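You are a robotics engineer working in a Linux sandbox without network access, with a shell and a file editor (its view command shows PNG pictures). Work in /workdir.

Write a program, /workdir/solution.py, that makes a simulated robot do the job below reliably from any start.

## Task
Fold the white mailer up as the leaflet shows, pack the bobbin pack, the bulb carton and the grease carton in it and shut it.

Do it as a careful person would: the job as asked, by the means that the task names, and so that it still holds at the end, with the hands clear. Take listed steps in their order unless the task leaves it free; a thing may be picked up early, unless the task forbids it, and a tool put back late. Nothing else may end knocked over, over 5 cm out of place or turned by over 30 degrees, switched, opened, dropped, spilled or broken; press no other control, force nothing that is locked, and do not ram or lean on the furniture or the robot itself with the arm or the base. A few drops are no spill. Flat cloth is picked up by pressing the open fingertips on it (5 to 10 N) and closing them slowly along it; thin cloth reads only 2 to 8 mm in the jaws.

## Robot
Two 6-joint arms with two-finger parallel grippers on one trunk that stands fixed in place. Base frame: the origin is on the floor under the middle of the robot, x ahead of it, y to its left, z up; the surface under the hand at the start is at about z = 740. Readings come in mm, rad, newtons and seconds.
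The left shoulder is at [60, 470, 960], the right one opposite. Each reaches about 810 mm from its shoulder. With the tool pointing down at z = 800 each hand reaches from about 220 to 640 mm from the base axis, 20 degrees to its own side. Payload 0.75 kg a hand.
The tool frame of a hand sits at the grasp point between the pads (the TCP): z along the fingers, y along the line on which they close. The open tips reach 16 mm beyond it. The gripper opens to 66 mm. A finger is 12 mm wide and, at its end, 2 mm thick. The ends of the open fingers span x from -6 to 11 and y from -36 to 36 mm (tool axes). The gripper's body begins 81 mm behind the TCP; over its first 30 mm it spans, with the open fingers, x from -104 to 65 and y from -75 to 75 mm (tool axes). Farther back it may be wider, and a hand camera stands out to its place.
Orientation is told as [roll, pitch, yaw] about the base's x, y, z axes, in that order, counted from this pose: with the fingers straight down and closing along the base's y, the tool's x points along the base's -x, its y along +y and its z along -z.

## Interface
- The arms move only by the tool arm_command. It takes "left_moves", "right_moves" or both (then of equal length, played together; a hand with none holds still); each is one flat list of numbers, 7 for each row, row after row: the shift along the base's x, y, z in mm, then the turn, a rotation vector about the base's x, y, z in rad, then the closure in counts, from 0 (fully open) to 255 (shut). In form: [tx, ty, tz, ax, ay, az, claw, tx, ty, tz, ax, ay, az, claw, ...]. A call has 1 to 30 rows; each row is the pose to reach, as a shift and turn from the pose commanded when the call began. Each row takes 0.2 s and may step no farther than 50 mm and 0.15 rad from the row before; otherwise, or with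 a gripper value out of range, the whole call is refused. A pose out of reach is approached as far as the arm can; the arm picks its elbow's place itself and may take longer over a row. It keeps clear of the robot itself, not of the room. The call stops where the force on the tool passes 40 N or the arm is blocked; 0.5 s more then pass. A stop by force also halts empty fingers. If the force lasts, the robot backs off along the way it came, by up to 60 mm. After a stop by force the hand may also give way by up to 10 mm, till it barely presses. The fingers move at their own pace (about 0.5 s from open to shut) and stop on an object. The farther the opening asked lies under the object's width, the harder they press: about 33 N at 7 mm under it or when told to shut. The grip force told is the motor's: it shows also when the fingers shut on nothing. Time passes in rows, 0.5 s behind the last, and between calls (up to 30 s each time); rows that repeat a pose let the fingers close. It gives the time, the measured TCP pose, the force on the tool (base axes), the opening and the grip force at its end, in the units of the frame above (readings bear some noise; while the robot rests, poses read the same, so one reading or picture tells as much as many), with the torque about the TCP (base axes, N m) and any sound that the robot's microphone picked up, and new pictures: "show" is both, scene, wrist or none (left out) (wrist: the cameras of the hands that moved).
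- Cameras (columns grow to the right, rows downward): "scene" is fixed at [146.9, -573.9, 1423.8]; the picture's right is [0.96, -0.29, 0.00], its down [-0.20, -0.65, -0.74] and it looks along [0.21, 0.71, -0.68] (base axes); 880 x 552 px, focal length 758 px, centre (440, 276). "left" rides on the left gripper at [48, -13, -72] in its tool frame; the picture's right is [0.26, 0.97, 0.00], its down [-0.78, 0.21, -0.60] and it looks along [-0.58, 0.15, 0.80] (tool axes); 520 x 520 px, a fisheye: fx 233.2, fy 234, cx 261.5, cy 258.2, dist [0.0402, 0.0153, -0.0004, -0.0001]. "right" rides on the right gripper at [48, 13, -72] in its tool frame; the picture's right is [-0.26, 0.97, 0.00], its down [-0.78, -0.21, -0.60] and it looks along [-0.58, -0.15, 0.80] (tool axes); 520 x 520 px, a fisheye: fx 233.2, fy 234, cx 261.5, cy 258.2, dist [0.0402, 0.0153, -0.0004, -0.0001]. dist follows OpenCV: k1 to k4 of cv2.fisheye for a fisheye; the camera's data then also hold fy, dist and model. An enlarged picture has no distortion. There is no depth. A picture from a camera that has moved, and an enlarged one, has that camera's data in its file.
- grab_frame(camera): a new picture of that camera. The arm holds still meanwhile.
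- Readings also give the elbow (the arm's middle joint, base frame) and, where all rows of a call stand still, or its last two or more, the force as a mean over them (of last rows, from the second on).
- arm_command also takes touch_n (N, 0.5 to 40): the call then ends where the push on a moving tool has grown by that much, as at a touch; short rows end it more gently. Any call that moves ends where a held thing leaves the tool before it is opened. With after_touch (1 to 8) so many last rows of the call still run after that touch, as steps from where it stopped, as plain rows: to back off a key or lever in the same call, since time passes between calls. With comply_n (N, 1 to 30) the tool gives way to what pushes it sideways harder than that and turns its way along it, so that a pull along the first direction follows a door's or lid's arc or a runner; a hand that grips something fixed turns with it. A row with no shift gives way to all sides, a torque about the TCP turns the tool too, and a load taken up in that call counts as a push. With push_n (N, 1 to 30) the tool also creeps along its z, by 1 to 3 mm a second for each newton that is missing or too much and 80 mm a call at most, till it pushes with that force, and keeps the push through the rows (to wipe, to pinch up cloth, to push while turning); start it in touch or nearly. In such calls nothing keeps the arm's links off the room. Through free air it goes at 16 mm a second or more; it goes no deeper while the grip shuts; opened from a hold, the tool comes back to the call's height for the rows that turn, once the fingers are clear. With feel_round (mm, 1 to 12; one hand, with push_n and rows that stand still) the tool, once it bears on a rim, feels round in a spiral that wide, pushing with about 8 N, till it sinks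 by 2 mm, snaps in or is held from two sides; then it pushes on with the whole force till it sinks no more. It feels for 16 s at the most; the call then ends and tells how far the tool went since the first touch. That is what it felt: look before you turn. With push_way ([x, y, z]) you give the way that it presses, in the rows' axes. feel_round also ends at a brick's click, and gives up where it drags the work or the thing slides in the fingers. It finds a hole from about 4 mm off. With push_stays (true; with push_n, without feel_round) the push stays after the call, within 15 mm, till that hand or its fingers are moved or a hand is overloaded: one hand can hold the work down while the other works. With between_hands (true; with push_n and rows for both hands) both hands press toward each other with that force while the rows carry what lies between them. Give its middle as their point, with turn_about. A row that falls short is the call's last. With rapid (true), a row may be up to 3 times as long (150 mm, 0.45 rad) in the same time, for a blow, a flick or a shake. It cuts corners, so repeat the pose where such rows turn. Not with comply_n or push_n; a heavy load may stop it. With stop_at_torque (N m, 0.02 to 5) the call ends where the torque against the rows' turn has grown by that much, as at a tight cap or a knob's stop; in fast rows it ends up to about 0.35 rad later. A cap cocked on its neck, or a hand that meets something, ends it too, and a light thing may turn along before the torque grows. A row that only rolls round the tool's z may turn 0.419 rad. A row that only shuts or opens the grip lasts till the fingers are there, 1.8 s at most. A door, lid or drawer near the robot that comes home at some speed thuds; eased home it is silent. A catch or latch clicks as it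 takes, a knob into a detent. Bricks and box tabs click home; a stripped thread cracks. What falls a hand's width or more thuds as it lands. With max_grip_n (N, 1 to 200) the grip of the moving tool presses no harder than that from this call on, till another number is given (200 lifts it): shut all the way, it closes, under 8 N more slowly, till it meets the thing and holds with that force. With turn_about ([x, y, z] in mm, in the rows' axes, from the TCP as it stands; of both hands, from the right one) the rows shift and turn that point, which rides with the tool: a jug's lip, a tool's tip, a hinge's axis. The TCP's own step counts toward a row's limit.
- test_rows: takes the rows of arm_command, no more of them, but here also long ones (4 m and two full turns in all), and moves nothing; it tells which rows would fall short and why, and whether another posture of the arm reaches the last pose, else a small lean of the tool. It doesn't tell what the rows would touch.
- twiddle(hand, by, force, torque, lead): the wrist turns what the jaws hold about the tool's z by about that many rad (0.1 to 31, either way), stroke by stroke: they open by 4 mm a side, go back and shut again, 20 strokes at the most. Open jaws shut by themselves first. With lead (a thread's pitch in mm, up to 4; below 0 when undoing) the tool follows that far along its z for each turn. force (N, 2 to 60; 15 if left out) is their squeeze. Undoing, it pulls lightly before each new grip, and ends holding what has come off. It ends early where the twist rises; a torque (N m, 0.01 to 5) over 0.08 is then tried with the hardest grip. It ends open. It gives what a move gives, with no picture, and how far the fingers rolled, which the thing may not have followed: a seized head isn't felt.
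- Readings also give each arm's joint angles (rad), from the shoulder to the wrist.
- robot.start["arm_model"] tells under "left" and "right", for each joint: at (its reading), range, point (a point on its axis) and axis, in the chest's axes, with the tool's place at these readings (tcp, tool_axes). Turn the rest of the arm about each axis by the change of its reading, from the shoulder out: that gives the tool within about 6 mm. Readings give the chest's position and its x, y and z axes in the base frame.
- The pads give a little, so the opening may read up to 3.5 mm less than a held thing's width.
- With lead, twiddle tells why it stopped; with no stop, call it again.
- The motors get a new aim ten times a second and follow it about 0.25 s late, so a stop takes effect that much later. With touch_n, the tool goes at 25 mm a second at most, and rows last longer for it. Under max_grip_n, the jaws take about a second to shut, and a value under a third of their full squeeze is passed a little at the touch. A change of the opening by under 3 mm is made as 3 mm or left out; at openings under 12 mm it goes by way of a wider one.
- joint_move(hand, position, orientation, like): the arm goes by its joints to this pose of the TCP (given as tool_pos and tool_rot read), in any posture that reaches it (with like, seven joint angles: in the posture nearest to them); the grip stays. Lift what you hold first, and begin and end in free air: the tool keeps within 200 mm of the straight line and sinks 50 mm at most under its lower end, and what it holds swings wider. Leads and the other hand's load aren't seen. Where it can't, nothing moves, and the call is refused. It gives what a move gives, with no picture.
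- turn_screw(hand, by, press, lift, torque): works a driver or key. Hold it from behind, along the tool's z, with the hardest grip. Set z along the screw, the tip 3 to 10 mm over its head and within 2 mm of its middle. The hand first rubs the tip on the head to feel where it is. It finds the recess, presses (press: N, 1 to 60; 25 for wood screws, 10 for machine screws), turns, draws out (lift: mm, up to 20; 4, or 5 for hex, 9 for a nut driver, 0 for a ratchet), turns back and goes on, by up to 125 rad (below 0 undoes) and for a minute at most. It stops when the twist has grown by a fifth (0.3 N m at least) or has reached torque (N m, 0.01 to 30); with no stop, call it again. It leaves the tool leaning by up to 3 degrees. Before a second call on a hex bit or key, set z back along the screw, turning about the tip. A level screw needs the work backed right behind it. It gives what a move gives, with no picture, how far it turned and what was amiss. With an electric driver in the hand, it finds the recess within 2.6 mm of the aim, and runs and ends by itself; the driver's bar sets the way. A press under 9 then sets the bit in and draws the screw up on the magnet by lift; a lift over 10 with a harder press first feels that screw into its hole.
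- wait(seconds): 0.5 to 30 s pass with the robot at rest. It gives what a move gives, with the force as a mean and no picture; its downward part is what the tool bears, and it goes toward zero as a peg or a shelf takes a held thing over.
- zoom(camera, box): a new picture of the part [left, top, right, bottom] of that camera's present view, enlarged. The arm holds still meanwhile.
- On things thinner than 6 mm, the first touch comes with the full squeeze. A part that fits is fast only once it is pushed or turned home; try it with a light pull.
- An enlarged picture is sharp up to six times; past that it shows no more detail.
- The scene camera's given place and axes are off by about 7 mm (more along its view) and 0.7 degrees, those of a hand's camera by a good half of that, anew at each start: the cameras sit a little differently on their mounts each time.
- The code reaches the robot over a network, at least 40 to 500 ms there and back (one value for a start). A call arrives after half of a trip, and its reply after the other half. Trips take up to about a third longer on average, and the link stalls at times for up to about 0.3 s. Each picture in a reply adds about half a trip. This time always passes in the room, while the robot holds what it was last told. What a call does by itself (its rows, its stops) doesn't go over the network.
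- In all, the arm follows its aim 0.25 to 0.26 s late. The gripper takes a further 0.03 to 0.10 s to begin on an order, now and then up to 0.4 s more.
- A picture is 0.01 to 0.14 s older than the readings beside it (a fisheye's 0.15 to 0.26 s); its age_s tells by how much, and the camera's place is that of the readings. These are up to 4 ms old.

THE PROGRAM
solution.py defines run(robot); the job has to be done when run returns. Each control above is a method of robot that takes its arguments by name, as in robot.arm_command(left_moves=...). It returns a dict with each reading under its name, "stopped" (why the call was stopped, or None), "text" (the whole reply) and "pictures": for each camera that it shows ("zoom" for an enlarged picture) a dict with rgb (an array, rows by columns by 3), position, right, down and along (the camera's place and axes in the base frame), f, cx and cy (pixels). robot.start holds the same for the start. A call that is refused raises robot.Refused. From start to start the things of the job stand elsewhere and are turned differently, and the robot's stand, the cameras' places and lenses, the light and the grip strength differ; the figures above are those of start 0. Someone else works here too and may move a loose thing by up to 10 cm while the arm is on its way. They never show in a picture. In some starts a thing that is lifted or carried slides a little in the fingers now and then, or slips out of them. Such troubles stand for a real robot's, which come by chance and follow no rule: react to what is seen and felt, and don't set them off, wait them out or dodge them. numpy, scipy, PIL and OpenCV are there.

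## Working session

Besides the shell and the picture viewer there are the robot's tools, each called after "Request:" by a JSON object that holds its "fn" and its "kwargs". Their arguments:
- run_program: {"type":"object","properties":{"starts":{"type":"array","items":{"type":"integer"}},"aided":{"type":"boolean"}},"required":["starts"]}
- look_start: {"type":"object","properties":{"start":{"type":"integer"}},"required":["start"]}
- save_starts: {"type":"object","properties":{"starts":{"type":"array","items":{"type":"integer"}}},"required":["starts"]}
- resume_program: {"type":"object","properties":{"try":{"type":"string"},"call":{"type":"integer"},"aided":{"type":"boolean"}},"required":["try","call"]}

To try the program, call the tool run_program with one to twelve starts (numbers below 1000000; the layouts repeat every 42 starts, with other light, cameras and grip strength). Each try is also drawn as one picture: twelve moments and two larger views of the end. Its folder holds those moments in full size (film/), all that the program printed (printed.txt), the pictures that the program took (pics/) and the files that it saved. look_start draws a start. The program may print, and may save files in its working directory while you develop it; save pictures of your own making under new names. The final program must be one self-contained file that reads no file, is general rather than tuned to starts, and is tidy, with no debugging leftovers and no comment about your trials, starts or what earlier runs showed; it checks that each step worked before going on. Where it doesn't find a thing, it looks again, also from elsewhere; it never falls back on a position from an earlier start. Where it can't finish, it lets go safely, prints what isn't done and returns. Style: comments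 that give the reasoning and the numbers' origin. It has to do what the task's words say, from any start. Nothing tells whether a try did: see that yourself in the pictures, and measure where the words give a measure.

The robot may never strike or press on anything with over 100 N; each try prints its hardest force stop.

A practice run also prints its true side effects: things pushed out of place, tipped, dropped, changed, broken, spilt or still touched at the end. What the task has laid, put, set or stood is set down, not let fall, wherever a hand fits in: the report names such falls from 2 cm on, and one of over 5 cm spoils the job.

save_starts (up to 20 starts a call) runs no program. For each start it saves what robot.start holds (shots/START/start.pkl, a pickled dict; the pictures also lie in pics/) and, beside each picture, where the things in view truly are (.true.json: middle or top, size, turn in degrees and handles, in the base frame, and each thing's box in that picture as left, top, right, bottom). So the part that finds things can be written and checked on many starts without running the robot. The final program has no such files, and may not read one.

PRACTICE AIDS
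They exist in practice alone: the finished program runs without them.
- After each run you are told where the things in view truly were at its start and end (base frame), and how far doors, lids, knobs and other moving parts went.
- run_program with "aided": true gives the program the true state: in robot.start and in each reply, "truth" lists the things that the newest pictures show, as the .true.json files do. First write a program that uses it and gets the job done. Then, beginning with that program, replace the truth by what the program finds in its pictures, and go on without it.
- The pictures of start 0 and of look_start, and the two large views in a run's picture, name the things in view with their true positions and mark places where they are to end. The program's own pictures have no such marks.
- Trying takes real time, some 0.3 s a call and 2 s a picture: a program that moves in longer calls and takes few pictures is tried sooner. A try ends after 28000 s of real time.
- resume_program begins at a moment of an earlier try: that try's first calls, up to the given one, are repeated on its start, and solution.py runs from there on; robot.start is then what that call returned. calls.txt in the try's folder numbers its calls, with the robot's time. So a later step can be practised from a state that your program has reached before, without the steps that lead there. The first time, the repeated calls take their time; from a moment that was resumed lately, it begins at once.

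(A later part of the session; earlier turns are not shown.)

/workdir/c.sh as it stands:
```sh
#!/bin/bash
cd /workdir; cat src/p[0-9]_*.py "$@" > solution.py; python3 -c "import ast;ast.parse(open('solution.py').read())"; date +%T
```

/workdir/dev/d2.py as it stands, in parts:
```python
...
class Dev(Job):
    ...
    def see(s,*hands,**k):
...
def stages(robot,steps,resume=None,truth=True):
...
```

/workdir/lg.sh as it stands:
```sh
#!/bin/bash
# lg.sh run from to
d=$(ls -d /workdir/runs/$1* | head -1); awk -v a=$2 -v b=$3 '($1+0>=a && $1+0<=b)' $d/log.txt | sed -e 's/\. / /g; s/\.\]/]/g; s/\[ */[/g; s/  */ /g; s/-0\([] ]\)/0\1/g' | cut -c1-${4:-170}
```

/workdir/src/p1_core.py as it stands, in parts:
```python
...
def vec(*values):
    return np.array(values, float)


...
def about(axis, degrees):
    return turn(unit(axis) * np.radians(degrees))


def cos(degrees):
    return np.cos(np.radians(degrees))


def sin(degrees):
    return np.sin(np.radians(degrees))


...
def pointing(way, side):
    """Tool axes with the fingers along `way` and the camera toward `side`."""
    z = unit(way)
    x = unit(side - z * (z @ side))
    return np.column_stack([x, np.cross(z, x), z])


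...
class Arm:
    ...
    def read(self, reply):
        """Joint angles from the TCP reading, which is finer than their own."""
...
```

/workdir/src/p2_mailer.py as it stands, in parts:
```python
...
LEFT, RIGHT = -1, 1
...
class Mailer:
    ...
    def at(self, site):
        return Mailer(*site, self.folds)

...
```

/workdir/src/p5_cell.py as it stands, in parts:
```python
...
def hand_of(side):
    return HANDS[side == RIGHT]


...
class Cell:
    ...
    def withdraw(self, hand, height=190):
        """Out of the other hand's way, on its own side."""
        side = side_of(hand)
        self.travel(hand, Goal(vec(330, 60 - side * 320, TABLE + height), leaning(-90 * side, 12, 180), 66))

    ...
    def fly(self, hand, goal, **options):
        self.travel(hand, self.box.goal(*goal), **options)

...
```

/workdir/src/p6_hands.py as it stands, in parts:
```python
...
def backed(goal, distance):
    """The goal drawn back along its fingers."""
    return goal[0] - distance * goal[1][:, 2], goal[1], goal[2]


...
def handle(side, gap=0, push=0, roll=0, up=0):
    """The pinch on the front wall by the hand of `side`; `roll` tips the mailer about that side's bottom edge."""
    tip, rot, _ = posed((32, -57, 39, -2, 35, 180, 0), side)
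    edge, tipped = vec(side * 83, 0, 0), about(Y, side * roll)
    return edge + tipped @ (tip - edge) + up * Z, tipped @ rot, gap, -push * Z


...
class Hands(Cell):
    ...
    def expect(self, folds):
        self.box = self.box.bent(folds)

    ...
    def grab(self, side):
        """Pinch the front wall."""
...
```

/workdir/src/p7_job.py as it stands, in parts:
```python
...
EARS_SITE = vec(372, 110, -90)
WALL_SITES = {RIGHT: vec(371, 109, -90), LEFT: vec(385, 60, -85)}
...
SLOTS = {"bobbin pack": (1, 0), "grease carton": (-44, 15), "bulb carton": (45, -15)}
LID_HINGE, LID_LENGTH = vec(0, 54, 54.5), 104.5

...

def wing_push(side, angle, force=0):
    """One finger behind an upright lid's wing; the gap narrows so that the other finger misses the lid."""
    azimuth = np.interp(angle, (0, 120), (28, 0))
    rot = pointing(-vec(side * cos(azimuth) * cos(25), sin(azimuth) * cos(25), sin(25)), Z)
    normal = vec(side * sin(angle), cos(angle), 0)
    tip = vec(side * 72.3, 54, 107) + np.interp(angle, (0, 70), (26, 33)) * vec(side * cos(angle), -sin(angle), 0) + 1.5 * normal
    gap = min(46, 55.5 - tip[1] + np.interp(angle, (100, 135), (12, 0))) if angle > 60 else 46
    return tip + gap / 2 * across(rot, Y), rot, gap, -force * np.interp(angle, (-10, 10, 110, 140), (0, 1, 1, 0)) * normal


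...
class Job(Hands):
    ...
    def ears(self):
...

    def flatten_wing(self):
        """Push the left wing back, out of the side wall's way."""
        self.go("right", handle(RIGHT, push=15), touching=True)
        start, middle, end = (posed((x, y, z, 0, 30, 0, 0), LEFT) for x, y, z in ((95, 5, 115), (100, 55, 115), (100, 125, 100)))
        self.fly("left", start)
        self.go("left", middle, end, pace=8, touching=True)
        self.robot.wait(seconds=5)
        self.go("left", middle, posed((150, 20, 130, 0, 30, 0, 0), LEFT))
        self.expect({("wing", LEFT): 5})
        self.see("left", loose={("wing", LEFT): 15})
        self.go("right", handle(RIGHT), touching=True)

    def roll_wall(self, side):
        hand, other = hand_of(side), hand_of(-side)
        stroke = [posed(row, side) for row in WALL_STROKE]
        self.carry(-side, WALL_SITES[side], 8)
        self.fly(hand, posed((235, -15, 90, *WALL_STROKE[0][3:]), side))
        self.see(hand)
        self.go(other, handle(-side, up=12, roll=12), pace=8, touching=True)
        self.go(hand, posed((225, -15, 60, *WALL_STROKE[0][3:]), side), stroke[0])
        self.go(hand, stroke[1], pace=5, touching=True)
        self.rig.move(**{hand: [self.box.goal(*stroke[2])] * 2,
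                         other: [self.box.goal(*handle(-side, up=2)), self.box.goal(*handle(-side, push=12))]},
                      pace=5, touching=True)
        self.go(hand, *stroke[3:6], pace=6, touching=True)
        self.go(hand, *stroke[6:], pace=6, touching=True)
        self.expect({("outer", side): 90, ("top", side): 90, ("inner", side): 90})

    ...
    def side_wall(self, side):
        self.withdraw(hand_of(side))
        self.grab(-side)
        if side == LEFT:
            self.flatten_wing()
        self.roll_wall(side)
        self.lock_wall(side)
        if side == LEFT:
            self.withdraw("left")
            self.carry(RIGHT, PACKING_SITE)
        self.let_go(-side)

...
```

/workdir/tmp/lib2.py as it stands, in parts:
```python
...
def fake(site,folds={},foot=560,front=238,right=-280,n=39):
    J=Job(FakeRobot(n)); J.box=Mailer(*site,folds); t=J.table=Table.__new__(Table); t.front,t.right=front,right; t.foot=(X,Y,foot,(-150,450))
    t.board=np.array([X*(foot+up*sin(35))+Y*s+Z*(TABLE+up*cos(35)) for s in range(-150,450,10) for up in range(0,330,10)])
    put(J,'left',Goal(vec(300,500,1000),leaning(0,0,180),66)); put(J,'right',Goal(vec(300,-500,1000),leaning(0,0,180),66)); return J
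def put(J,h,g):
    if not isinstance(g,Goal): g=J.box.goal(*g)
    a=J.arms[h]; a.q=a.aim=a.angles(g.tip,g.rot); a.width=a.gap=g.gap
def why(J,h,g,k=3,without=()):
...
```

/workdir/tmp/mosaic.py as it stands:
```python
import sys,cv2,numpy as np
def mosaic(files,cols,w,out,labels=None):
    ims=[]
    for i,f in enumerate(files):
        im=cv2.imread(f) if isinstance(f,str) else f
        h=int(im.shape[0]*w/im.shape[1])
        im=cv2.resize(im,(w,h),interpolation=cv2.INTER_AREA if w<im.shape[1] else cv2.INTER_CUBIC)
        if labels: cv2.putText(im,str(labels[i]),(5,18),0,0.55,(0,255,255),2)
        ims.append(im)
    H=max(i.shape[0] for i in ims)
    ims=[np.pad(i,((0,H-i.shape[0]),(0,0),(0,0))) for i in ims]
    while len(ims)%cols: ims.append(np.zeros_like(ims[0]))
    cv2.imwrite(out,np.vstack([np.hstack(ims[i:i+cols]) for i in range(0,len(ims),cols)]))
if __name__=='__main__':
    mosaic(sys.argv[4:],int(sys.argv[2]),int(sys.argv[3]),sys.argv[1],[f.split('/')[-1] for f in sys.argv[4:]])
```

```bash
cd /workdir && ./lg.sh 087 320 392 190 | sed -e 's/feL8. beL8. //; s/feR8. beR8. //'
```

```text
320 grab l[-32.7 -58 37.5] g30 F[2 3 -2] [0 0 0] t0 front81 back80 wL42 feR80 beR86
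321 grab l[-31.6 -56.4 39.7] g30 F[0 -2 -6] [0 0 0] t0 front81 back80 wL42 feR80 beR86
322 grab l[-31.6 -56.9 38.7] g30 F[5 5 -5] [0 0 0] t0 front81 back80 wL42 feR80 beR86
323 grab l[-32.5 -57.5 39.3] g3 F[1 0 -1] [-2 0 -1] t0 front88 back79 wL42 feR80 beR86
324 carry l[-33.9 -58.8 45.6] g3 F[-1 -2 -7] [-4 2 0] t3 front85 back79 wL42 feR80 beR85
325 carry l[-32.8 -57 46.9] g3 F[-4 -5 3] [-2 1 -1] t4 front84 back79 wL42 feR80 beR85
326 roll_wall r[272.3 -22.2 116.4] g18 F[0 1 4] [0 0 -1] t4 front84 back79 wL42 feR80 beR85
327 roll_wall r[233.9 -13.2 90.5] g0 F[4 -6 2] [0 0 -1] t4 front84 back79 wL42 feR80 beR85
327 SEE roll_wall err [0.6 1.1 -0.8] 
329 roll_wall l[-41.8 -57.9 60.4] g3 F[2 3 3] [-3 2 0] t12 front86 back79 oL6 tL3 iL2 wL42 feR80 beR85
330 roll_wall r[209.4 -16.4 31 ] g0 F[4 -4 4] [-3 3 -1] t12 front86 back79 oL6 tL3 iL2 wL42 feR80 beR85
331 roll_wall r[176.7 -13.6 38.4] g0 F[7 -6 4] [-2 4 0] t12 front86 back79 oL6 tL3 iL2 wL42 feR80 beR85
332 roll_wall l[-33.1 -55.9 39 ] g3 F[-5 -3 11] r[153.8 -12.4 51.6] g0 F[3 -1 -5] [-1 1 -1] t0 front89 back79 iL2 wL42 oR38 tR9 iR8
333 roll_wall r[113 -17.1 61.3] g58 F[10 -5 2] [-1 0 -1] t1 front89 back79 iL2 wL42 feR90 beR90 oR90 tR5 iR4
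334 roll_wall r[69.7 -18.4 16.2] g28 F[14 -5 5] [0 0 -1] t0 front88 back80 iL2 wL42 feR90 beR92 oR90 tR65 iR90
335 lock_wall r[80.1 -20.8 13.8] g11 F[-15 6 1] [-1 -2 -1] t0 front88 back80 iL2 wL42 feR90 beR90 oR90 tR65 iR111
336 lock_wall r[81.1 -20.9 13.9] g9 F[-7 3 -3] [-2 -2 -1] t0 front88 back81 iL2 wL42 feR90 beR90 oR90 tR64 iR116
337 lock_wall r[81.2 -20.8 13.9] g9 F[-14 6 0] [-2 -2 -1] t0 front88 back82 iL2 wL42 feR90 beR90 oR90 tR64 iR116
338 lock_wall r[81.3 -20.7 13.9] g8 F[-10 5 10] [-2 -2 -1] t0 front88 back82 iL2 wL42 feR90 beR90 oR90 tR64 iR116
339 lock_wall r[81.3 -20.6 14 ] g8 F[7 -3 20] [-2 -2 -1] t0 front88 back82 iL2 wL42 feR90 beR90 oR90 tR64 iR115
340 lock_wall r[81.3 -20.7 13.8] g8 F[2 0 11] [-2 -2 -1] t0 front88 back82 iL2 wL42 feR90 beR90 oR90 tR65 iR115
341 lock_wall r[81.4 -20.8 13.8] g8 F[-10 5 2] [-2 -2 -1] t0 front88 back82 iL2 wL42 feR90 beR90 oR90 tR65 iR115
342 lock_wall r[84.5 -33.1 69.4] g30 F[-4 2 -4] [-2 -3 -2] t0 front88 back82 iL2 wL42 oR56 tR38 iR69
343 lock_wall r[76.5 -18.1 82.2] g0 F[6 -4 1] [-2 -3 -2] t0 front88 back82 iL2 wL42 oR51 tR37 iR68
343 SEE lock_wall err [-2.3 2.9 -0.1] front84/88 feR80/85 oR90/51 tR90/37 iR90/68
345 lock_wall r[76.7 -18 65.1] g0 F[-19 9 -1] [0 0 0] t0 front88 back82 iL2 wL42 oR50 tR39 iR72
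346 lock_wall r[76.3 -18.7 64.2] g0 F[18 -9 0] [0 0 0] t0 front88 back82 iL2 wL42 oR50 tR40 iR74
347 lock_wall r[76.5 -18.4 63.7] g0 F[-20 9 -2] [0 0 0] t0 front88 back82 iL2 wL42 oR50 tR40 iR74
348 lock_wall r[73.8 -18.5 57.9] g0 F[-5 3 23] [0 0 0] t0 front88 back82 iL2 wL42 feR85 beR96 oR53 tR40 iR80
349 lock_wall r[76.9 -17.7 93.3] g0 F[1 -1 -5] [0 0 0] t0 front88 back82 iL2 wL42 oR49 tR37 iR68
350 let_go l[-32.2 -57.3 39 ] g3 F[-3 -7 3] [-2 0 0] t0 front88 back82 iL2 wL42 oR49 tR37 iR68
351 let_go l[-58.2 -59.2 75.5] g30 F[5 6 -5] [-2 0 0] t0 front87 back82 iL2 wL42 oR49 tR37 iR68
352 withdraw l[-236.3 -51.1 172.2] g58 F[1 0 -4] [-2 0 0] t0 front87 back82 iL2 wL42 oR49 tR37 iR68
353 withdraw l[-271 -51.5 189.5] g65 F[1 -1 -6] [-2 0 0] t0 front87 back82 iL2 wL42 oR49 tR37 iR68
354 grab r[88.6 -35.7 113.4] g13 F[-14 7 -2] [-2 0 0] t0 front87 back82 iL2 wL42 oR49 tR37 iR68
355 grab r[101.7 -54.7 136.2] g28 F[-9 7 -2] [-2 0 0] t0 front87 back82 iL2 wL42 oR49 tR37 iR68
356 grab r[58.1 -57.1 76.6] g31 F[10 -5 4] [-2 0 0] t0 front87 back82 iL2 wL42 oR49 tR37 iR68
356 SEE grab err [-1 0.3 -0.6] 
358 grab r[29.6 -58.4 40.7] g31 F[9 -4 3] [0 0 0] t0 front87 back82 iL2 wL42 oR49 tR42 iR78
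359 grab r[29.7 -58.2 39.3] g31 F[-8 3 3] [0 0 0] t0 front87 back82 iL2 wL42 oR48 tR42 iR78
360 grab r[32.2 -58.4 39.9] g31 F[-8 3 -1] [0 0 0] t0 front87 back83 iL2 wL42 oR45 tR42 iR79
361 grab r[33 -56.6 39 ] g31 F[9 -6 4] [1 -1 0] t0 front87 back83 iL2 wL42 feR83 beR79 oR44 tR42 iR79
362 grab r[31.4 -55.8 38.2] g31 F[-2 0 5] [1 -1 0] t0 front87 back83 iL2 wL42 feR83 beR79 oR44 tR42 iR79
363 grab r[33 -56.5 37.6] g3 F[2 0 0] [0 -4 -1] t0 front88 back83 iL2 wL42 feR83 beR79 oR42 tR41 iR78
364 flatten_wing r[33.6 -56.8 37.6] g3 F[-9 5 9] [-1 -4 -1] t0 front88 back83 iL2 wL42 feR83 beR79 oR42 tR41 iR78
365 flatten_wing l[-105.4 2.4 119.8] g4 F[-3 -7 1] [-1 -4 -1] t0 front88 back83 iL2 wL42 feR83 beR79 oR42 tR41 iR78
366 flatten_wing l[-95 5.9 115.4] g0 F[-4 -6 2] [-1 -4 -1] t0 front88 back83 iL2 wL42 feR83 beR79 oR42 tR41 iR78
367 flatten_wing l[-103.1 123.2 99.3] g0 F[-4 -10 1] [-1 -5 -1] t0 front88 back75 iL2 wL-6 oR42 tR41 iR78
369 flatten_wing l[-149.2 18.2 129.1] g0 F[3 8 -3] [-1 -5 -1] t0 front88 back89 iL2 wL5 oR42 tR41 iR78
369 SEE flatten_wing err [-0.1 -0.1 0.3] back83/89 oR49/42 iR68/78
371 flatten_wing r[33.6 -56.5 37.6] g3 F[-10 5 -3] [-1 -3 0] t0 front88 back88 iL2 wL5 oR41 tR41 iR78
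372 carry r[36.6 -58.6 40.9] g3 F[-7 5 -6] [-4 -6 0] t1 front88 back88 iL2 wL5 oR41 tR41 iR77
373 carry r[35.7 -57 44.3] g3 F[-10 7 -5] [-1 -5 0] t4 front85 back87 iL2 wL5 oR39 tR39 iR75
374 roll_wall l[-237.1 -16.1 91.3] g0 F[0 2 3] [-1 -6 0] t4 front85 back87 wL5 oR39 tR39 iR75
374 SEE roll_wall err [0 -1 0] 
376 roll_wall r[44.8 -56.4 57.1] g3 F[-8 8 -6] [-1 -6 0] t13 front84 back86 wL5 oR39 tR39 iR74
377 roll_wall l[-207.2 -13.5 31.2] g0 F[-2 -5 4] [-1 -7 0] t13 front84 back86 wL5 oR39 tR39 iR74
378 roll_wall l[-175 -15.3 38.8] g0 F[-2 0 -5] [-1 -7 0] t13 front84 back86 wL5 oR39 tR39 iR73
379 roll_wall l[-154 -12.9 52.3] g0 F[-3 0 -4] r[37.7 -54.3 37.2] g3 F[-3 5 11] [2 -7 0] t0 front89 back86 oL34 tL10 iL9 wL5 oR36 tR38 iR72
380 roll_wall l[-112.2 -19.6 62.1] g58 F[-8 -4 2] [1 -6 1] t3 front91 back86 oL84 tL9 iL5 wL5 oR34 tR38 iR72
381 roll_wall l[-67.9 -20.6 14.3] g30 F[-5 -2 3] [2 -7 0] t0 front88 back86 feL89 beL90 oL89 tL93 iL67 wL5 oR35 tR38 iR71
382 lock_wall l[-75.5 -25.4 14.3] g10 F[8 1 -1] [-3 -4 1] t0 front88 back86 feL90 beL90 oL90 tL70 iL109 wL5 oR36 tR38 iR71
383 lock_wall l[-76.8 -27.9 14.7] g9 F[-7 -3 0] [-4 -3 2] t0 front88 back86 feL90 beL90 oL90 tL72 iL108 wL5 oR35 tR38 iR71
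384 lock_wall l[-76.6 -28 13.9] g9 F[0 1 10] [-4 -3 2] t0 front88 back86 feL90 beL90 oL90 tL72 iL108 wL5 oR35 tR38 iR71
385 lock_wall l[-76.9 -27.9 13.1] g9 F[1 0 16] [-4 -3 2] t0 front88 back86 feL90 beL89 oL90 tL80 iL100 wL5 oR35 tR38 iR71
386 lock_wall l[-76.8 -28 13.1] g9 F[-2 0 8] [-4 -3 2] t0 front88 back86 feL90 beL90 oL90 tL80 iL100 wL5 oR35 tR38 iR71
387 lock_wall l[-76.8 -28 13.1] g9 F[1 1 0] [-4 -3 2] t0 front88 back86 feL90 beL90 oL90 tL80 iL100 wL5 oR35 tR38 iR71
388 lock_wall l[-77.4 -38.1 73.7] g30 F[-2 0 -5] [-4 -3 2] t0 front88 back86 feL90 beL89 oL90 tL80 iL99 wL5 oR35 tR38 iR71
389 lock_wall l[-77.6 -18.6 79.5] g0 F[-8 -6 1] [-4 -3 2] t0 front88 back86 feL90 beL89 oL90 tL80 iL99 wL5 oR35 tR38 iR71
389 SEE lock_wall err [-1.2 -0.9 -0.5] feL85/90 beL82/89 tL90/80 iL90/99
391 lock_wall l[-76.3 -17.4 64.4] g0 F[1 1 3] [0 0 0] t0 front88 back86 feL90 beL90 oL90 tL80 iL99 wL5 oR35 tR38 iR71
392 lock_wall l[-78.5 -18.8 63.1] g0 F[0 0 3] [0 0 0] t0 front88 back86 feL90 beL90 oL90 tL80 iL99 wL5 oR35 tR38 iR71
```

```bash
cd /workdir && cat > dev/r.py <<'E'
class Dev(Dev):
    def go(s,hand,*goals,**k):
        import sys
        if sys._getframe(1).f_code.co_name=='roll_wall' and len(goals)>2:
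            last=(s.at(hand),)
            for g in goals: r=super().go(hand,g,**k)
            return r
        return super().go(hand,*goals,**k)
    def part(s,side):
        s.withdraw(hand_of(side)); s.grab(-side); s.roll_wall(side)
def run(robot): stages(robot,[('part',1)],'/workdir/runs/087_start39/ears.pkl')
E
./c.sh dev/d2.py dev/r.py; grep -l "click" runs/*/printed.txt | head -20
```

```text
05:47:47
runs/063_start39/printed.txt
runs/067_start39/printed.txt
runs/087_start39/printed.txt
```

Request:
{"fn": "resume_program", "kwargs": {"try": "087_start39", "call": 313, "aided": true}}

```text
start 39: the program ran to its end; ended at 1018 s after 27 calls; force stops 0; side effects: parcel front is still touched; parcel right inner is still touched; picture: runs/088_start39/film.png
truly, at the start (base frame, mm): white mailer middle [320.0, 115.0, 741.0], turned -90.0 degrees; bobbin pack middle [511.0, -94.0, 748.0], turned -104.0 degrees; white mailer inside top [324.0, 115.0, 743.0], turned -90.0 degrees; bulb carton middle [423.0, -125.0, 753.0], turned 169.0 degrees; grease carton middle [324.0, -195.0, 750.0], turned -52.0 degrees; white mailer left back ear middle [399.0, 219.0, 741.0], turned to 0.0 degrees (shut 90.0, open 0.0); white mailer back wall middle [400.0, 115.0, 741.0], turned to -0.0 degrees (shut 90.0, open 0.0); white mailer left outer wall middle [319.0, 225.0, 741.0], turned to -0.0 degrees (shut 90.0, open 0.0); white mailer left lid wing middle [480.0, 207.0, 741.0], turned to 0.0 degrees (shut 90.0, open 0.0); white mailer left wall top middle [319.0, 255.0, 741.0], turned to 0.0 degrees (shut 90.0, open 0.0); white mailer lid middle [479.0, 115.0, 741.0], turned to -0.0 degrees (shut 90.0, open 0.0); white mailer left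 inner wall middle [319.0, 284.0, 741.0], turned to 0.0 degrees (shut 90.0, open 0.0); white mailer left front ear middle [240.0, 218.0, 741.0], turned to -0.0 degrees (shut 90.0, open 0.0); white mailer front wall middle [239.0, 115.0, 741.0], turned to -0.0 degrees (shut 90.0, open 0.0); white mailer right back ear middle [399.0, 12.0, 741.0], turned to 0.0 degrees (shut 90.0, open 0.0); white mailer right lid wing middle [480.0, 24.0, 741.0], turned to 0.0 degrees (shut 90.0, open 0.0)
truly, at the end (base frame, mm): white mailer middle [370.0, 108.0, 741.0], turned -90.0 degrees; bobbin pack middle [511.0, -94.0, 748.0], turned -104.0 degrees; white mailer inside top [374.0, 108.0, 743.0], turned -90.0 degrees; grease carton middle [324.0, -195.0, 750.0], turned -52.0 degrees; white mailer right front ear middle [339.0, 28.0, 767.0], turned to 89.3 degrees (shut 90.0, open 0.0); white mailer right inner wall middle [370.0, 41.0, 774.0], turned to 87.5 degrees (shut 90.0, open 0.0); white mailer right outer wall middle [370.0, 24.0, 768.0], turned to 88.4 degrees (shut 90.0, open 0.0); white mailer right wall top middle [370.0, 27.0, 796.0], turned to 68.5 degrees (shut 90.0, open 0.0); white mailer front wall middle [316.0, 108.0, 768.0], turned to 88.6 degrees (shut 90.0, open 0.0); white mailer left front ear middle [339.0, 190.0, 767.0], turned to 85.2 degrees (shut 90.0, open 0.0); white mailer right back ear middle [405.0, 28.0, 770.0], turned to 89.1 degrees (shut 90.0, open 0.0); white mailer left outer wall middle [370.0, 218.0, 742.0], turned to 0.9 degrees (shut 90.0, open 0.0); white mailer left back ear middle [406.0, 191.0, 770.0], turned to 82.5 degrees (shut 90.0, open 0.0); white mailer back wall middle [429.0, 108.0, 768.0], turned to 79.9 degrees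 (shut 90.0, open 0.0); white mailer left wall top middle [370.0, 248.0, 742.0], turned to 1.2 degrees (shut 90.0, open 0.0); white mailer right lid wing middle [443.0, 17.0, 846.0], turned to 0.1 degrees (shut 90.0, open 0.0)
truly, parts that move: white mailer left back ear turns from 90 (shut) to 0 (open) degrees: 0 at the start, -13.5 to 141 on the way, 82.5 at the end; white mailer back wall turns from 90 (shut) to 0 (open) degrees: -0 at the start, -0 to 87.8 on the way, 79.9 at the end; white mailer left outer wall turns from 90 (shut) to 0 (open) degrees: -0 at the start, -0.2 to 5.9 on the way, 0.9 at the end; white mailer left lid wing turns from 90 (shut) to 0 (open) degrees: 0 at the start, 0 to 41.6 on the way, 41.6 at the end; white mailer left wall top turns from 90 (shut) to 0 (open) degrees: 0 at the start, 0 to 2.8 on the way, 1.2 at the end; white mailer lid turns from 90 (shut) to 0 (open) degrees: -0 at the start, -0 to 0.2 on the way, -0 at the end; white mailer left inner wall turns from 90 (shut) to 0 (open) degrees: 0 at the start, -0.1 to 2.2 on the way, 2.2 at the end; white mailer left front ear turns from 90 (shut) to 0 (open) degrees: -0 at the start, -9.5 to 144.5 on the way, 85.2 at the end
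== part1 340 56s [372. 110. -90.] front89 back80 feL85 beL82 iL2 wL42 feR89 beR89 oR88 tR68 iR87
```

```bash
cd /workdir && ./lg.sh 088 331 341 190 | sed -e 's/feL8. beL8. //'; grep -v "^ *$" runs/067_start39/printed.txt | cut -c1-230 | head -40; grep -v "^ *$" runs/063_start39/printed.txt | cut -c1-230 | head -30
```

```text
331 roll_wall r[176.5 -14.6 38.3] g0 F[7 -6 4] [-3 4 0] t12 front87 back79 oL6 tL3 iL2 wL42 feR80 beR85
332 roll_wall l[-33.9 -56.1 38.9] g3 F[-8 -4 13] r[155 -11 51.8] g0 F[2 1 -4] [-1 2 0] t0 front89 back79 iL2 wL42 feR83 beR85 oR36 tR10 iR8
333 roll_wall r[137.1 -14 64.9] g0 F[2 0 -4] [-1 2 0] t0 front89 back79 iL2 wL42 feR86 beR85 oR53 tR8 iR7
334 roll_wall r[137.5 -24 63.7] g58 F[3 1 -5] [-1 2 0] t2 front91 back79 iL2 wL42 feR88 beR85 oR71 tR7 iR6
335 roll_wall r[113.7 -16.8 61 ] g58 F[11 -6 2] [-1 1 0] t2 front90 back79 iL2 wL42 feR89 beR89 oR89 tR5 iR4
336 roll_wall r[100.3 -14.4 54.8] g57 F[16 -6 6] [0 1 0] t0 front88 back79 iL2 wL42 feR94 beR96 oR91 tR59 iR7
337 roll_wall r[68.3 -12.5 53 ] g44 F[12 -4 4] [0 2 0] t0 front88 back79 iL2 wL42 feR90 beR102 oR90 tR78 iR14
338 roll_wall r[67.8 -12.6 46.5] g41 F[12 -3 6] [0 2 0] t0 front89 back80 iL2 wL42 feR90 beR100 oR90 tR71 iR37
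339 roll_wall r[67.1 -17.8 30.4] g35 F[13 -5 4] [0 1 0] t0 front89 back80 iL2 wL42 feR89 beR92 oR89 tR70 iR68
340 roll_wall r[70.3 -20.5 15.5] g31 F[14 -6 4] [0 1 0] t0 front89 back80 iL2 wL42 feR89 beR89 oR88 tR68 iR87
  sq12 [-75.9 -19.4  13.5] g 21.8 12.8 [89, 88, 89, 92, 71] [-1. -1.  1.] 
      [91.6, 70.7] None [  5.3 -10.1  -4.9]
  sq16 [-81.9 -20.4  14.2] g 10.2 9.5 [89, 88, 90, 70, 109] [-2. -1.  1.] 
      [69.5, 108.6] None [ 2.9 -5.1 -2.7]
  (5, 15) [-82.6 -20.1  14. ] g 8.6 15.8 [89, 88, 90, 71, 109] [-2. -1.  1.] 
      [71.4, 108.8] None [ 4.3 -6.5  1.4]
  (15, 15) [-82.7 -19.7  13.3] g 8.6 15.9 [88, 88, 90, 73, 107] [-2. -1.  1.] 
      [73.3, 106.9] None [-0.6  0.6 13.9]
  (25, 15) [-82.8 -19.7  12.6] g 8.6 16.2 [88, 88, 90, 78, 102] [-2. -1.  1.] 
      [78.0, 102.3] None [ 0.8 -3.1 17.3]
  (15, 8) [-83.  -20.1  11.4] g 9.0 7.7 [88, 89, 90, 80, 100] [-2. -1.  1.] 
      [80.4, 100.0] click, click [-0.4 -1.  10.8]
  (10, 4) [-83.1 -20.9  10.3] g 9.3 3.8 [88, 89, 90, 80, 100] [-2. -1.  1.] 
      [80.4, 100.0] None [-0.1  0.5  5.2]
  (8, 2) [-83.3 -21.   10.3] g 9.3 4.4 [88, 89, 90, 80, 100] [-2. -2.  1.] 
      [80.4, 100.0] None [-0.2 -2.6  4. ]
  free [-82.2 -32.3  71.5] g 30.1 0.0 [89, 89, 90, 81, 98] [-2. -2.  1.] 
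      [80.6, 98.5] None [ 1.3 -2.1 -4.6]
== squeeze call 260 [381.  55.] -85 {'front': 89, 'back': 89, 'front earL': 90, 'back earL': 90, 'outerL': 90, 'topL': 81, 'innerL': 98, 'back earR': 90, 'outerR': 90, 'topR': 87, 'innerR': 92, 'wingL': 6, 'front earR': 89}
  0 [ 76.9 -15.1  58.4] g 0.0 23.9 [87, 83, 90, 72, 107] [0. 0. 0.] 
[ -9.  -16.8   1.7] []
  5 [ 76.4 -14.9  57.4] g 0.0 23.9 [87, 83, 90, 72, 106] [0. 0. 0.] 
[-11.  -16.5   4.5] []
  10 [ 76.1 -14.9  56.9] g 0.0 24.4 [87, 83, 90, 77, 102] [0. 0. 0.] 
[-6.  -9.8  9.5] []
  15 [ 76.2 -14.8  56.6] g 0.0 23.6 [87, 83, 90, 80, 99] [0. 0. 0.] 
[ 4.5  8.9 14.8] ['heard: click, click']
  20 [ 75.9 -14.7  56.6] g 0.0 23.7 [87, 83, 90, 80, 99] [0. 0. 0.] 
[-2.6 -2.6 16.8] []
  26 [ 75.6 -14.9  55.9] g 0.0 23.7 [87, 83, 90, 86, 94] [0. 0. 0.] 
[ 5.6 11.1 20.6] []
  32 [ 76.5 -14.8  56.1] g 0.0 23.9 [87, 83, 90, 87, 93] [0. 0. 0.] 
[ -6.  -10.7  22.9] []
  free [ 78.1 -13.8  83.1] g 0.0 24.1 [87, 83, 89, 87, 92] [0. 0. 0.] 
== seat call 214 [367. 109.] -90 {'front': 87, 'back': 83, 'front earL': 83, 'back earL': 85, 'back earR': 89, 'outerR': 89, 'topR': 87, 'innerR': 92, 'wingL': 42, 'front earR': 89}
```

```bash
cd /workdir && python3 - <<'E'
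p='src/p7_job.py'; s=open(p).read()
a=s.index('    def flatten_wing'); b=s.index('    def roll_wall')
s=s[:a]+'''    def square_lid(self, side):
        """Set the wing flat and the back wall upright: a leaning wall tilts its ear up into the side wall's way."""
        hand, other = hand_of(side), hand_of(-side)
        wing, back = self.box.folds["wing", side], self.box.folds["back"] + self.box.folds["lid"] / 2
        self.go(other, handle(-side, push=12), touching=True)
        opened = wing_hold(side, wing, back, 56)
        self.fly(hand, backed(opened, 60))
        self.go(hand, opened, *[wing_hold(side, wing, back)] * 3, pace=12, touching=True, max_grip_n=200)
        if wing > 3:
            self.go(hand, *[wing_hold(side, angle, 90) for angle in np.linspace(wing, -16, 5)], pace=10, touching=True)
            self.robot.wait(seconds=4)
        opened = wing_hold(side, 0, 93, 40)
        self.go(hand, *[wing_hold(side, 0, 93)] * 3, pace=6, touching=True)
        self.go(hand, opened, opened, backed(opened, 60), pace=12)
        self.expect({"back": 89, ("wing", side): 0})
        self.see(hand, loose={("wing", side): 10, "back": 5})
        self.go(other, handle(-side), touching=True)

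'''+s[b:]
s=s.replace('''        if side == LEFT:
            self.flatten_wing()
''','''        self.square_lid(side)
''')
s=s.replace('''def wing_push(''','''def wing_hold(side, wing, back, gap=0):
    """The pinch on a wing of the raised lid, with wing and back wall folded so far."""
    out, tipped = vec(side * cos(wing), -sin(wing), 0), about(X, back - 90)
    tip = vec(side * 72.3, 0, 112) + 16 * out
    return 54 * Y + tipped @ tip, tipped @ pointing(-out * cos(WING_RISE) - Z * sin(WING_RISE), Z), gap


def wing_push(''')
s=s.replace("LID_HINGE, LID_LENGTH =","WING_RISE = 30\nLID_HINGE, LID_LENGTH =")
open(p,'w').write(s)
E
cat > tmp/t11.py <<'E'
from lib2 import *
for side,site in((1,EARS_SITE),(-1,WALL_SITES[1])):
  for WING_RISE in (25,35,45):
    for w,b in ((50,80),(42,88),(20,90),(0,93),(-16,90)) if side<0 else ((0,78),(0,93)):
        F={'back':b,'front':88,('wing',side):w}; F.update({(e,s):85 for e in('front ear','back ear') for s in(-1,1)})
        if side<0: F.update({(e,1):90 for e in('outer','top','inner')})
        J=fake(site,F,foot=550); put(J,hand_of(-side),handle(-side)); h=hand_of(side); g=wing_hold(side,w,b,56)
        print(side,WING_RISE,w,b,why(J,h,g,2),'||',why(J,h,backed(g,60),2))
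E
python3 tmp/t11.py
```

```text
1 25 0 78 limit:24 | f-@32-(wing,1):27 || limit:31 | q5:43
1 25 0 93 q5:27 | f+@32-(wing,1):28 || q5:31 | limit:40
1 35 0 78 limit:24 | f-@32-(wing,1):27 || limit:31 | q5:43
1 35 0 93 q5:27 | f+@32-(wing,1):28 || q5:31 | limit:40
1 45 0 78 limit:24 | f-@32-(wing,1):27 || limit:31 | q5:43
1 45 0 93 q5:27 | f+@32-(wing,1):28 || q5:31 | limit:40
-1 25 50 80 q5:8 | limit:23 || q5:5 | limit:35
-1 25 42 88 q5:21 | limit:25 || q5:20 | limit:32
-1 25 20 90 f-@32-(wing,-1):28 | q5:33 || q5:37 | limit:44
-1 25 0 93 f-@32-(wing,-1):28 | f-@22-lid:42 || q5:51 | limit:51
-1 25 -16 90 f-@32-(wing,-1):28 | limit:37 || limit:40 | f-@22-(wing,-1):56
-1 35 50 80 q5:8 | limit:23 || q5:5 | limit:35
-1 35 42 88 q5:21 | limit:25 || q5:20 | limit:32
-1 35 20 90 f-@32-(wing,-1):28 | q5:33 || q5:37 | limit:44
-1 35 0 93 f-@32-(wing,-1):28 | f-@22-lid:42 || q5:51 | limit:51
-1 35 -16 90 f-@32-(wing,-1):28 | limit:37 || limit:40 | f-@22-(wing,-1):56
-1 45 50 80 q5:8 | limit:23 || q5:5 | limit:35
-1 45 42 88 q5:21 | limit:25 || q5:20 | limit:32
-1 45 20 90 f-@32-(wing,-1):28 | q5:33 || q5:37 | limit:44
-1 45 0 93 f-@32-(wing,-1):28 | f-@22-lid:42 || q5:51 | limit:51
-1 45 -16 90 f-@32-(wing,-1):28 | limit:37 || limit:40 | f-@22-(wing,-1):56
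```

```bash
cd /workdir && sed -i 's/^WING_RISE = 30/WING_RISE = 38/' src/p7_job.py && echo "def run(robot): stages(robot,ALL[7:],'/workdir/runs/087_start39/ears.pkl')" > dev/r.py; ./c.sh dev/d2.py dev/r.py
```

```text
05:53:06
```

Request:
{"fn": "resume_program", "kwargs": {"try": "087_start39", "call": 313, "aided": true}}

```text
start 39: the program ran to its end; ended at 1214 s after 100 calls; force stops 0; side effects: none; picture: runs/089_start39/film.png
truly, at the start (base frame, mm): white mailer middle [320.0, 115.0, 741.0], turned -90.0 degrees; bobbin pack middle [511.0, -94.0, 748.0], turned -104.0 degrees; white mailer inside top [324.0, 115.0, 743.0], turned -90.0 degrees; bulb carton middle [423.0, -125.0, 753.0], turned 169.0 degrees; grease carton middle [324.0, -195.0, 750.0], turned -52.0 degrees; white mailer left back ear middle [399.0, 219.0, 741.0], turned to 0.0 degrees (shut 90.0, open 0.0); white mailer back wall middle [400.0, 115.0, 741.0], turned to -0.0 degrees (shut 90.0, open 0.0); white mailer left outer wall middle [319.0, 225.0, 741.0], turned to -0.0 degrees (shut 90.0, open 0.0); white mailer left lid wing middle [480.0, 207.0, 741.0], turned to 0.0 degrees (shut 90.0, open 0.0); white mailer left wall top middle [319.0, 255.0, 741.0], turned to 0.0 degrees (shut 90.0, open 0.0); white mailer lid middle [479.0, 115.0, 741.0], turned to -0.0 degrees (shut 90.0, open 0.0); white mailer left inner wall middle [319.0, 284.0, 741.0], turned to 0.0 degrees (shut 90.0, open 0.0); white mailer left front ear middle [240.0, 218.0, 741.0], turned to -0.0 degrees (shut 90.0, open 0.0); white mailer front wall middle [239.0, 115.0, 741.0], turned to -0.0 degrees (shut 90.0, open 0.0); white mailer right back ear middle [399.0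, 12.0, 741.0], turned to 0.0 degrees (shut 90.0, open 0.0); white mailer right lid wing middle [480.0, 24.0, 741.0], turned to 0.0 degrees (shut 90.0, open 0.0)
truly, at the end (base frame, mm): white mailer middle [382.0, 68.0, 741.0], turned -62.0 degrees; bobbin pack middle [511.0, -94.0, 748.0], turned -104.0 degrees; white mailer inside top [385.0, 70.0, 743.0], turned -62.0 degrees; bulb carton middle [408.0, -239.0, 753.0], turned 104.0 degrees; grease carton middle [324.0, -195.0, 750.0], turned -52.0 degrees; white mailer right wall top middle [419.0, -3.0, 795.0], turned to 86.9 degrees (shut 90.0, open 0.0); white mailer right front ear middle [392.0, -17.0, 767.0], turned to 89.5 degrees (shut 90.0, open 0.0); white mailer right inner wall middle [417.0, 0.0, 769.0], turned to 92.3 degrees (shut 90.0, open 0.0); white mailer right outer wall middle [421.0, -6.0, 768.0], turned to 89.5 degrees (shut 90.0, open 0.0); white mailer front wall middle [334.0, 43.0, 768.0], turned to 89.1 degrees (shut 90.0, open 0.0); white mailer right back ear middle [446.0, 11.0, 767.0], turned to 89.5 degrees (shut 90.0, open 0.0); white mailer right lid wing middle [473.0, 13.0, 848.0], turned to -0.4 degrees (shut 90.0, open 0.0); white mailer lid middle [430.0, 93.0, 847.0], turned to 0.6 degrees (shut 90.0, open 0.0); white mailer back wall middle [430.0, 93.0, 768.0], turned to 89.4 degrees (shut 90.0, open 0.0); white mailer tuck flap middle [430.0, 93.0, 922.0], turned to 0.0 degrees (shut 90.0, open 0.0); white mailer left wall top middle [345.0, 139.0, 795.0], turned to 87.3 degrees (shut 90.0, open 0.0)
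truly, parts that move: white mailer left back ear turns from 90 (shut) to 0 (open) degrees: 0 at the start, 0 to 90 on the way, 89.5 at the end; white mailer back wall turns from 90 (shut) to 0 (open) degrees: -0 at the start, -0 to 91.6 on the way, 89.4 at the end; white mailer left outer wall turns from 90 (shut) to 0 (open) degrees: -0 at the start, -0 to 90.5 on the way, 89.5 at the end; white mailer left lid wing turns from 90 (shut) to 0 (open) degrees: 0 at the start, -17.8 to 41.7 on the way, -1.6 at the end; white mailer left wall top turns from 90 (shut) to 0 (open) degrees: 0 at the start, 0 to 99.2 on the way, 87.3 at the end; white mailer lid turns from 90 (shut) to 0 (open) degrees: -0 at the start, -2.5 to 2.8 on the way, 0.6 at the end; white mailer left inner wall turns from 90 (shut) to 0 (open) degrees: 0 at the start, 0 to 109.3 on the way, 91.9 at the end; white mailer left front ear turns from 90 (shut) to 0 (open) degrees: -0 at the start, -0 to 90 on the way, 89.5 at the end
  !345  click, click 
== side_wall1 358 104s [368. 103. -91.] front89 back88 feL85 beL82 iL2 wL42 feR89 beR89 oR89 tR87 iR92
  !396  click, click 
== side_wall-1 413 164s [385.  70. -62.] front89 back89 feL90 beL90 oL90 tL87 iL92 wL-2 feR90 beR90 oR90 tR87 iR92
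UNFINISHED 413 the bobbin pack lies where no hand can take it front89 back89 feL90 beL90 oL90 tL87 iL92 wL-2 feR90 beR90 oR90 tR87 iR92
```

```bash
cd /workdir && ./lg.sh 089 323 413 190 | sed -e 's/feL[89]. beL[89]. //; s/feR[89]. beR[89]. //; s/ oR[89]. tR8. iR9.$//' | grep -v "SEE\|withdraw\|carry" | cut -c1-140
```

```text
323 square_lid r[136.3 80.1 145.2] g57 F[7 -10 2] [-1 -1 0] t0 front88 back79 wL42 feR80 beR85
324 square_lid r[86.1 72.5 111.7] g2 F[8 -9 2] [-1 -1 0] t0 front88 back79 wL42 feR80 beR85
325 square_lid r[86.7 47 113.5] g2 F[-8 9 -4] [-1 -1 0] t0 front88 back92 wL42 feR80 beR85
326 square_lid r[134.4 45.7 149.5] g40 F[-7 8 -4] [-1 -1 0] t0 front88 back89 wL42 feR80 beR85
328 square_lid l[-31.8 -55.9 39.1] g3 F[1 1 0] [0 -1 0] t0 front88 back89 wL42 feR80 beR85
331 roll_wall r[218.3 -5.7 100.9] g6 F[-5 7 -3] [-1 -2 0] t4 front84 back87 wL42 feR80 beR85
332 roll_wall r[234.3 -14.8 91.4] g0 F[-5 7 -5] [-1 -2 0] t4 front84 back87 wL42 feR80 beR85
334 roll_wall l[-41.1 -56.9 60.4] g3 F[3 1 4] [-2 1 0] t12 front86 back86 oL6 tL3 iL2 wL42 feR80 beR85
335 roll_wall r[209 -15.6 30.3] g0 F[4 -5 4] [-2 1 0] t12 front86 back86 oL6 tL3 iL2 wL42 feR80 beR85
336 roll_wall r[176.8 -13.1 38 ] g0 F[6 -7 4] [-2 2 0] t12 front86 back86 oL6 tL3 iL2 wL42 feR80 beR85
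337 roll_wall l[-32.2 -57.8 38.6] g3 F[-7 -7 9] r[153.5 -13 51.1] g0 F[2 0 -5] [-2 0 0] t0 front88 back86 iL2 wL42 oR39 tR9 iR8
338 roll_wall r[113.9 -16.7 61.3] g58 F[12 -8 3] [-2 -1 -1] t2 front90 back82 iL2 wL42 oR90 tR5 iR4
339 roll_wall r[70.5 -19.4 15.8] g29 F[13 -6 4] [-1 -1 0] t0 front88 back84 iL2 wL42 oR90 tR92 iR63
340 lock_wall r[78.7 -22.3 13.8] g16 F[-12 5 -1] [-2 -3 -1] t0 front88 back85 iL2 wL42 oR89 tR76 iR94
341 lock_wall r[82.5 -21.3 14 ] g9 F[-4 2 -3] [-2 -3 -1] t0 front88 back85 iL2 wL42 oR90 tR71 iR109
342 lock_wall r[82.5 -21.3 13.9] g9 F[-9 4 -1] [-2 -3 -1] t0 front88 back85 iL2 wL42 oR90 tR71 iR109
343 lock_wall r[82.6 -21.2 14 ] g9 F[1 0 9] [-2 -3 -1] t0 front88 back85 iL2 wL42 oR90 tR71 iR109
344 lock_wall r[82.8 -21.3 13.1] g9 F[7 -2 18] [-2 -3 -1] t0 front88 back85 iL2 wL42 oR90 tR79 iR101
345 lock_wall r[83.4 -22.9 8.8] g9 F[-8 4 5] [-2 -4 -1] t0 front88 back88 iL2 wL42
346 lock_wall r[83.9 -23.8 8.6] g9 F[-10 5 -2] [-3 -4 -1] t0 front88 back88 iL2 wL42
347 lock_wall r[84.8 -34 69.9] g30 F[-9 4 -4] [-3 -4 -1] t0 front88 back88 iL2 wL42
348 lock_wall r[76 -18.2 83.3] g0 F[17 -10 0] [-2 -4 -1] t0 front88 back88 iL2 wL42
350 lock_wall r[76.9 -17 63.8] g0 F[-19 11 -3] [0 0 0] t0 front88 back88 iL2 wL42
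351 lock_wall r[75.7 -18.6 64.3] g0 F[4 -2 -3] [0 0 0] t0 front88 back88 iL2 wL42
352 lock_wall r[78 -18.4 64.9] g0 F[17 -9 1] [0 0 0] t0 front88 back88 iL2 wL42
353 lock_wall r[76.1 -18.8 62.1] g0 F[-8 4 2] [0 0 0] t0 front88 back88 iL2 wL42
354 lock_wall r[78 -17.6 64.2] g0 F[13 -9 0] [0 0 0] t0 front88 back88 iL2 wL42
355 lock_wall r[77.9 -19.1 56.5] g0 F[7 -4 24] [0 0 0] t0 front88 back88 iL2 wL42
356 lock_wall r[76.7 -17.8 94.8] g0 F[-1 0 -5] [0 0 0] t0 front88 back88 iL2 wL42
357 let_go l[-30.7 -57.1 38.7] g3 F[-5 -6 2] [-2 -2 0] t0 front89 back88 iL2 wL42
358 let_go l[-57 -58.8 75.5] g30 F[4 4 -6] [-3 -2 0] t0 front89 back88 iL2 wL42
361 grab r[142.6 -85.3 172.7] g8 F[-3 0 4] [-3 -2 0] t0 front89 back88 wL42
362 grab r[74.9 -63.2 95.6] g25 F[-1 1 3] [-3 -2 0] t0 front89 back88 wL42
363 grab r[59.4 -59.3 72 ] g31 F[6 -3 3] [-3 -2 0] t0 front89 back88 wL42
365 grab r[32.4 -56.9 39.9] g31 F[10 -4 4] [0 0 0] t0 front89 back88 wL42
366 grab r[31.2 -56 39.5] g31 F[7 -3 4] [0 0 0] t0 front89 back88 wL42
367 grab r[32.2 -57.2 38.4] g31 F[0 1 0] [0 0 0] t0 front89 back88 wL42
368 grab r[31.4 -57.2 38.5] g3 F[-9 6 0] [-1 0 0] t0 front89 back88 wL42
369 square_lid r[32.3 -58.6 38.1] g3 F[-3 2 8] [-3 0 1] t1 front89 back88 wL42
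370 square_lid l[-172.2 -2.8 161.9] g59 F[-1 2 3] [-3 0 1] t1 front89 back88 wL42
371 square_lid l[-119.5 15.7 150.6] g56 F[-4 -6 1] [-3 0 1] t1 front89 back88 wL42
372 square_lid l[-80.8 45.8 113.5] g2 F[-3 -7 1] [-4 0 1] t1 front89 back88 lid-2 wL40
373 square_lid l[-83.7 48.9 112.2] g2 F[0 -9 2] [-4 0 1] t0 front88 back88 wL6
374 square_lid l[-83.2 53.5 112.2] g2 F[0 -11 0] [-4 0 1] t0 front88 back88 wL-18
376 square_lid l[-84.1 45.4 113.6] g2 F[3 8 -5] [-4 1 1] t1 front88 back89 lid3 wL-2
377 square_lid l[-137.1 46.7 148.6] g40 F[2 8 -4] [-4 0 1] t1 front88 back89 wL-2
379 square_lid r[32.5 -57.8 38.2] g3 F[-7 5 -6] [-2 0 1] t0 front88 back89 wL-2
382 roll_wall l[-226 -9.4 98.1] g5 F[2 6 -3] [-2 0 0] t1 front88 back89 wL-2
383 roll_wall l[-236.4 -14.8 89.5] g0 F[2 1 2] [-2 0 0] t1 front88 back89 wL-2
385 roll_wall r[40.6 -57.6 60.9] g3 F[-8 6 -6] [-2 -1 0] t12 front88 back89 wL-2
386 roll_wall l[-207.5 -13 32.8] g0 F[-2 -4 5] [-2 -2 0] t12 front88 back89 wL-2
387 roll_wall l[-175.1 -14.5 38.3] g0 F[-3 -1 -4] [-1 -2 0] t12 front88 back89 wL-2
388 roll_wall l[-152.8 -15.2 50.5] g0 F[-3 -2 -7] r[32.4 -56.2 38.1] g3 F[-5 5 7] [-1 0 0] t0 front89 back89 oL39 tL8 iL8 wL-2
389 roll_wall l[-113.2 -18.6 61.5] g58 F[-7 -4 3] [-2 1 1] t3 front91 back89 oL90 tL5 iL3 wL-2
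390 roll_wall l[-68.8 -20.7 14.2] g29 F[-7 -4 4] [-2 -1 0] t0 front89 back89 oL90 tL99 iL55 wL-2
391 lock_wall l[-74.3 -22.7 14.6] g20 F[8 1 0] [-3 0 1] t0 front89 back89 oL89 tL86 iL79 wL-2
392 lock_wall l[-80.6 -23.9 15.1] g9 F[3 0 -4] [-4 1 1] t1 front89 back89 oL90 tL71 iL109 wL-2
393 lock_wall l[-80.6 -23.8 15 ] g9 F[7 6 0] [-4 1 1] t1 front89 back89 oL90 tL71 iL109 wL-2
394 lock_wall l[-80.5 -23.7 14.5] g9 F[3 4 8] [-4 1 1] t0 front88 back89 oL90 tL72 iL108 wL-2
395 lock_wall l[-80.7 -23.8 13.3] g9 F[7 5 15] [-4 1 1] t0 front88 back89 oL90 tL80 iL101 wL-2
396 lock_wall l[-81.1 -25.6 11.8] g9 F[8 8 5] [-5 1 1] t0 front89 back89 oL90 tL81 iL100 wL-2
397 lock_wall l[-81.5 -26.2 11.7] g9 F[5 3 -1] [-5 2 1] t0 front89 back89 oL90 tL81 iL100 wL-2
398 lock_wall l[-80.6 -37.3 73.7] g30 F[-1 -1 -5] [-6 2 2] t0 front89 back89 oL90 tL81 iL98 wL-2
399 lock_wall l[-78.2 -17.8 81.5] g0 F[-7 -7 0] [-6 2 1] t0 front89 back89 oL90 tL81 iL98 wL-2
401 lock_wall l[-76.1 -19 64.4] g0 F[1 2 3] [0 0 0] t0 front89 back89 oL90 tL81 iL98 wL-2
402 lock_wall l[-77.6 -17.6 63.6] g0 F[0 -1 2] [0 0 0] t1 front89 back89 oL90 tL81 iL98 wL-2
403 lock_wall l[-76.6 -17.6 63.4] g0 F[5 4 -2] [0 0 0] t1 front89 back89 oL90 tL81 iL98 wL-2
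404 lock_wall l[-77.4 -18.3 62.9] g0 F[8 6 -3] [0 0 0] t1 front89 back89 oL90 tL81 iL98 wL-2
405 lock_wall l[-77.7 -18 64 ] g0 F[0 1 -4] [0 0 0] t1 front89 back89 oL90 tL81 iL98 wL-2
406 lock_wall l[-76.5 -18.8 56.2] g0 F[-2 -2 24] [0 0 0] t0 front89 back89 oL90 tL88 iL92 wL-2
407 lock_wall l[-76.1 -18.8 91.9] g0 F[-2 0 -5] [0 0 0] t0 front89 back89 oL90 tL87 iL92 wL-2
412 let_go r[30.8 -56.1 39.9] g3 F[3 -9 4] [-1 1 0] t1 front89 back89 oL90 tL87 iL92 wL-2
413 let_go r[57.9 -56.2 76.6] g30 F[-4 12 -6] [0 1 0] t0 front89 back89 oL90 tL87 iL92 wL-2
```

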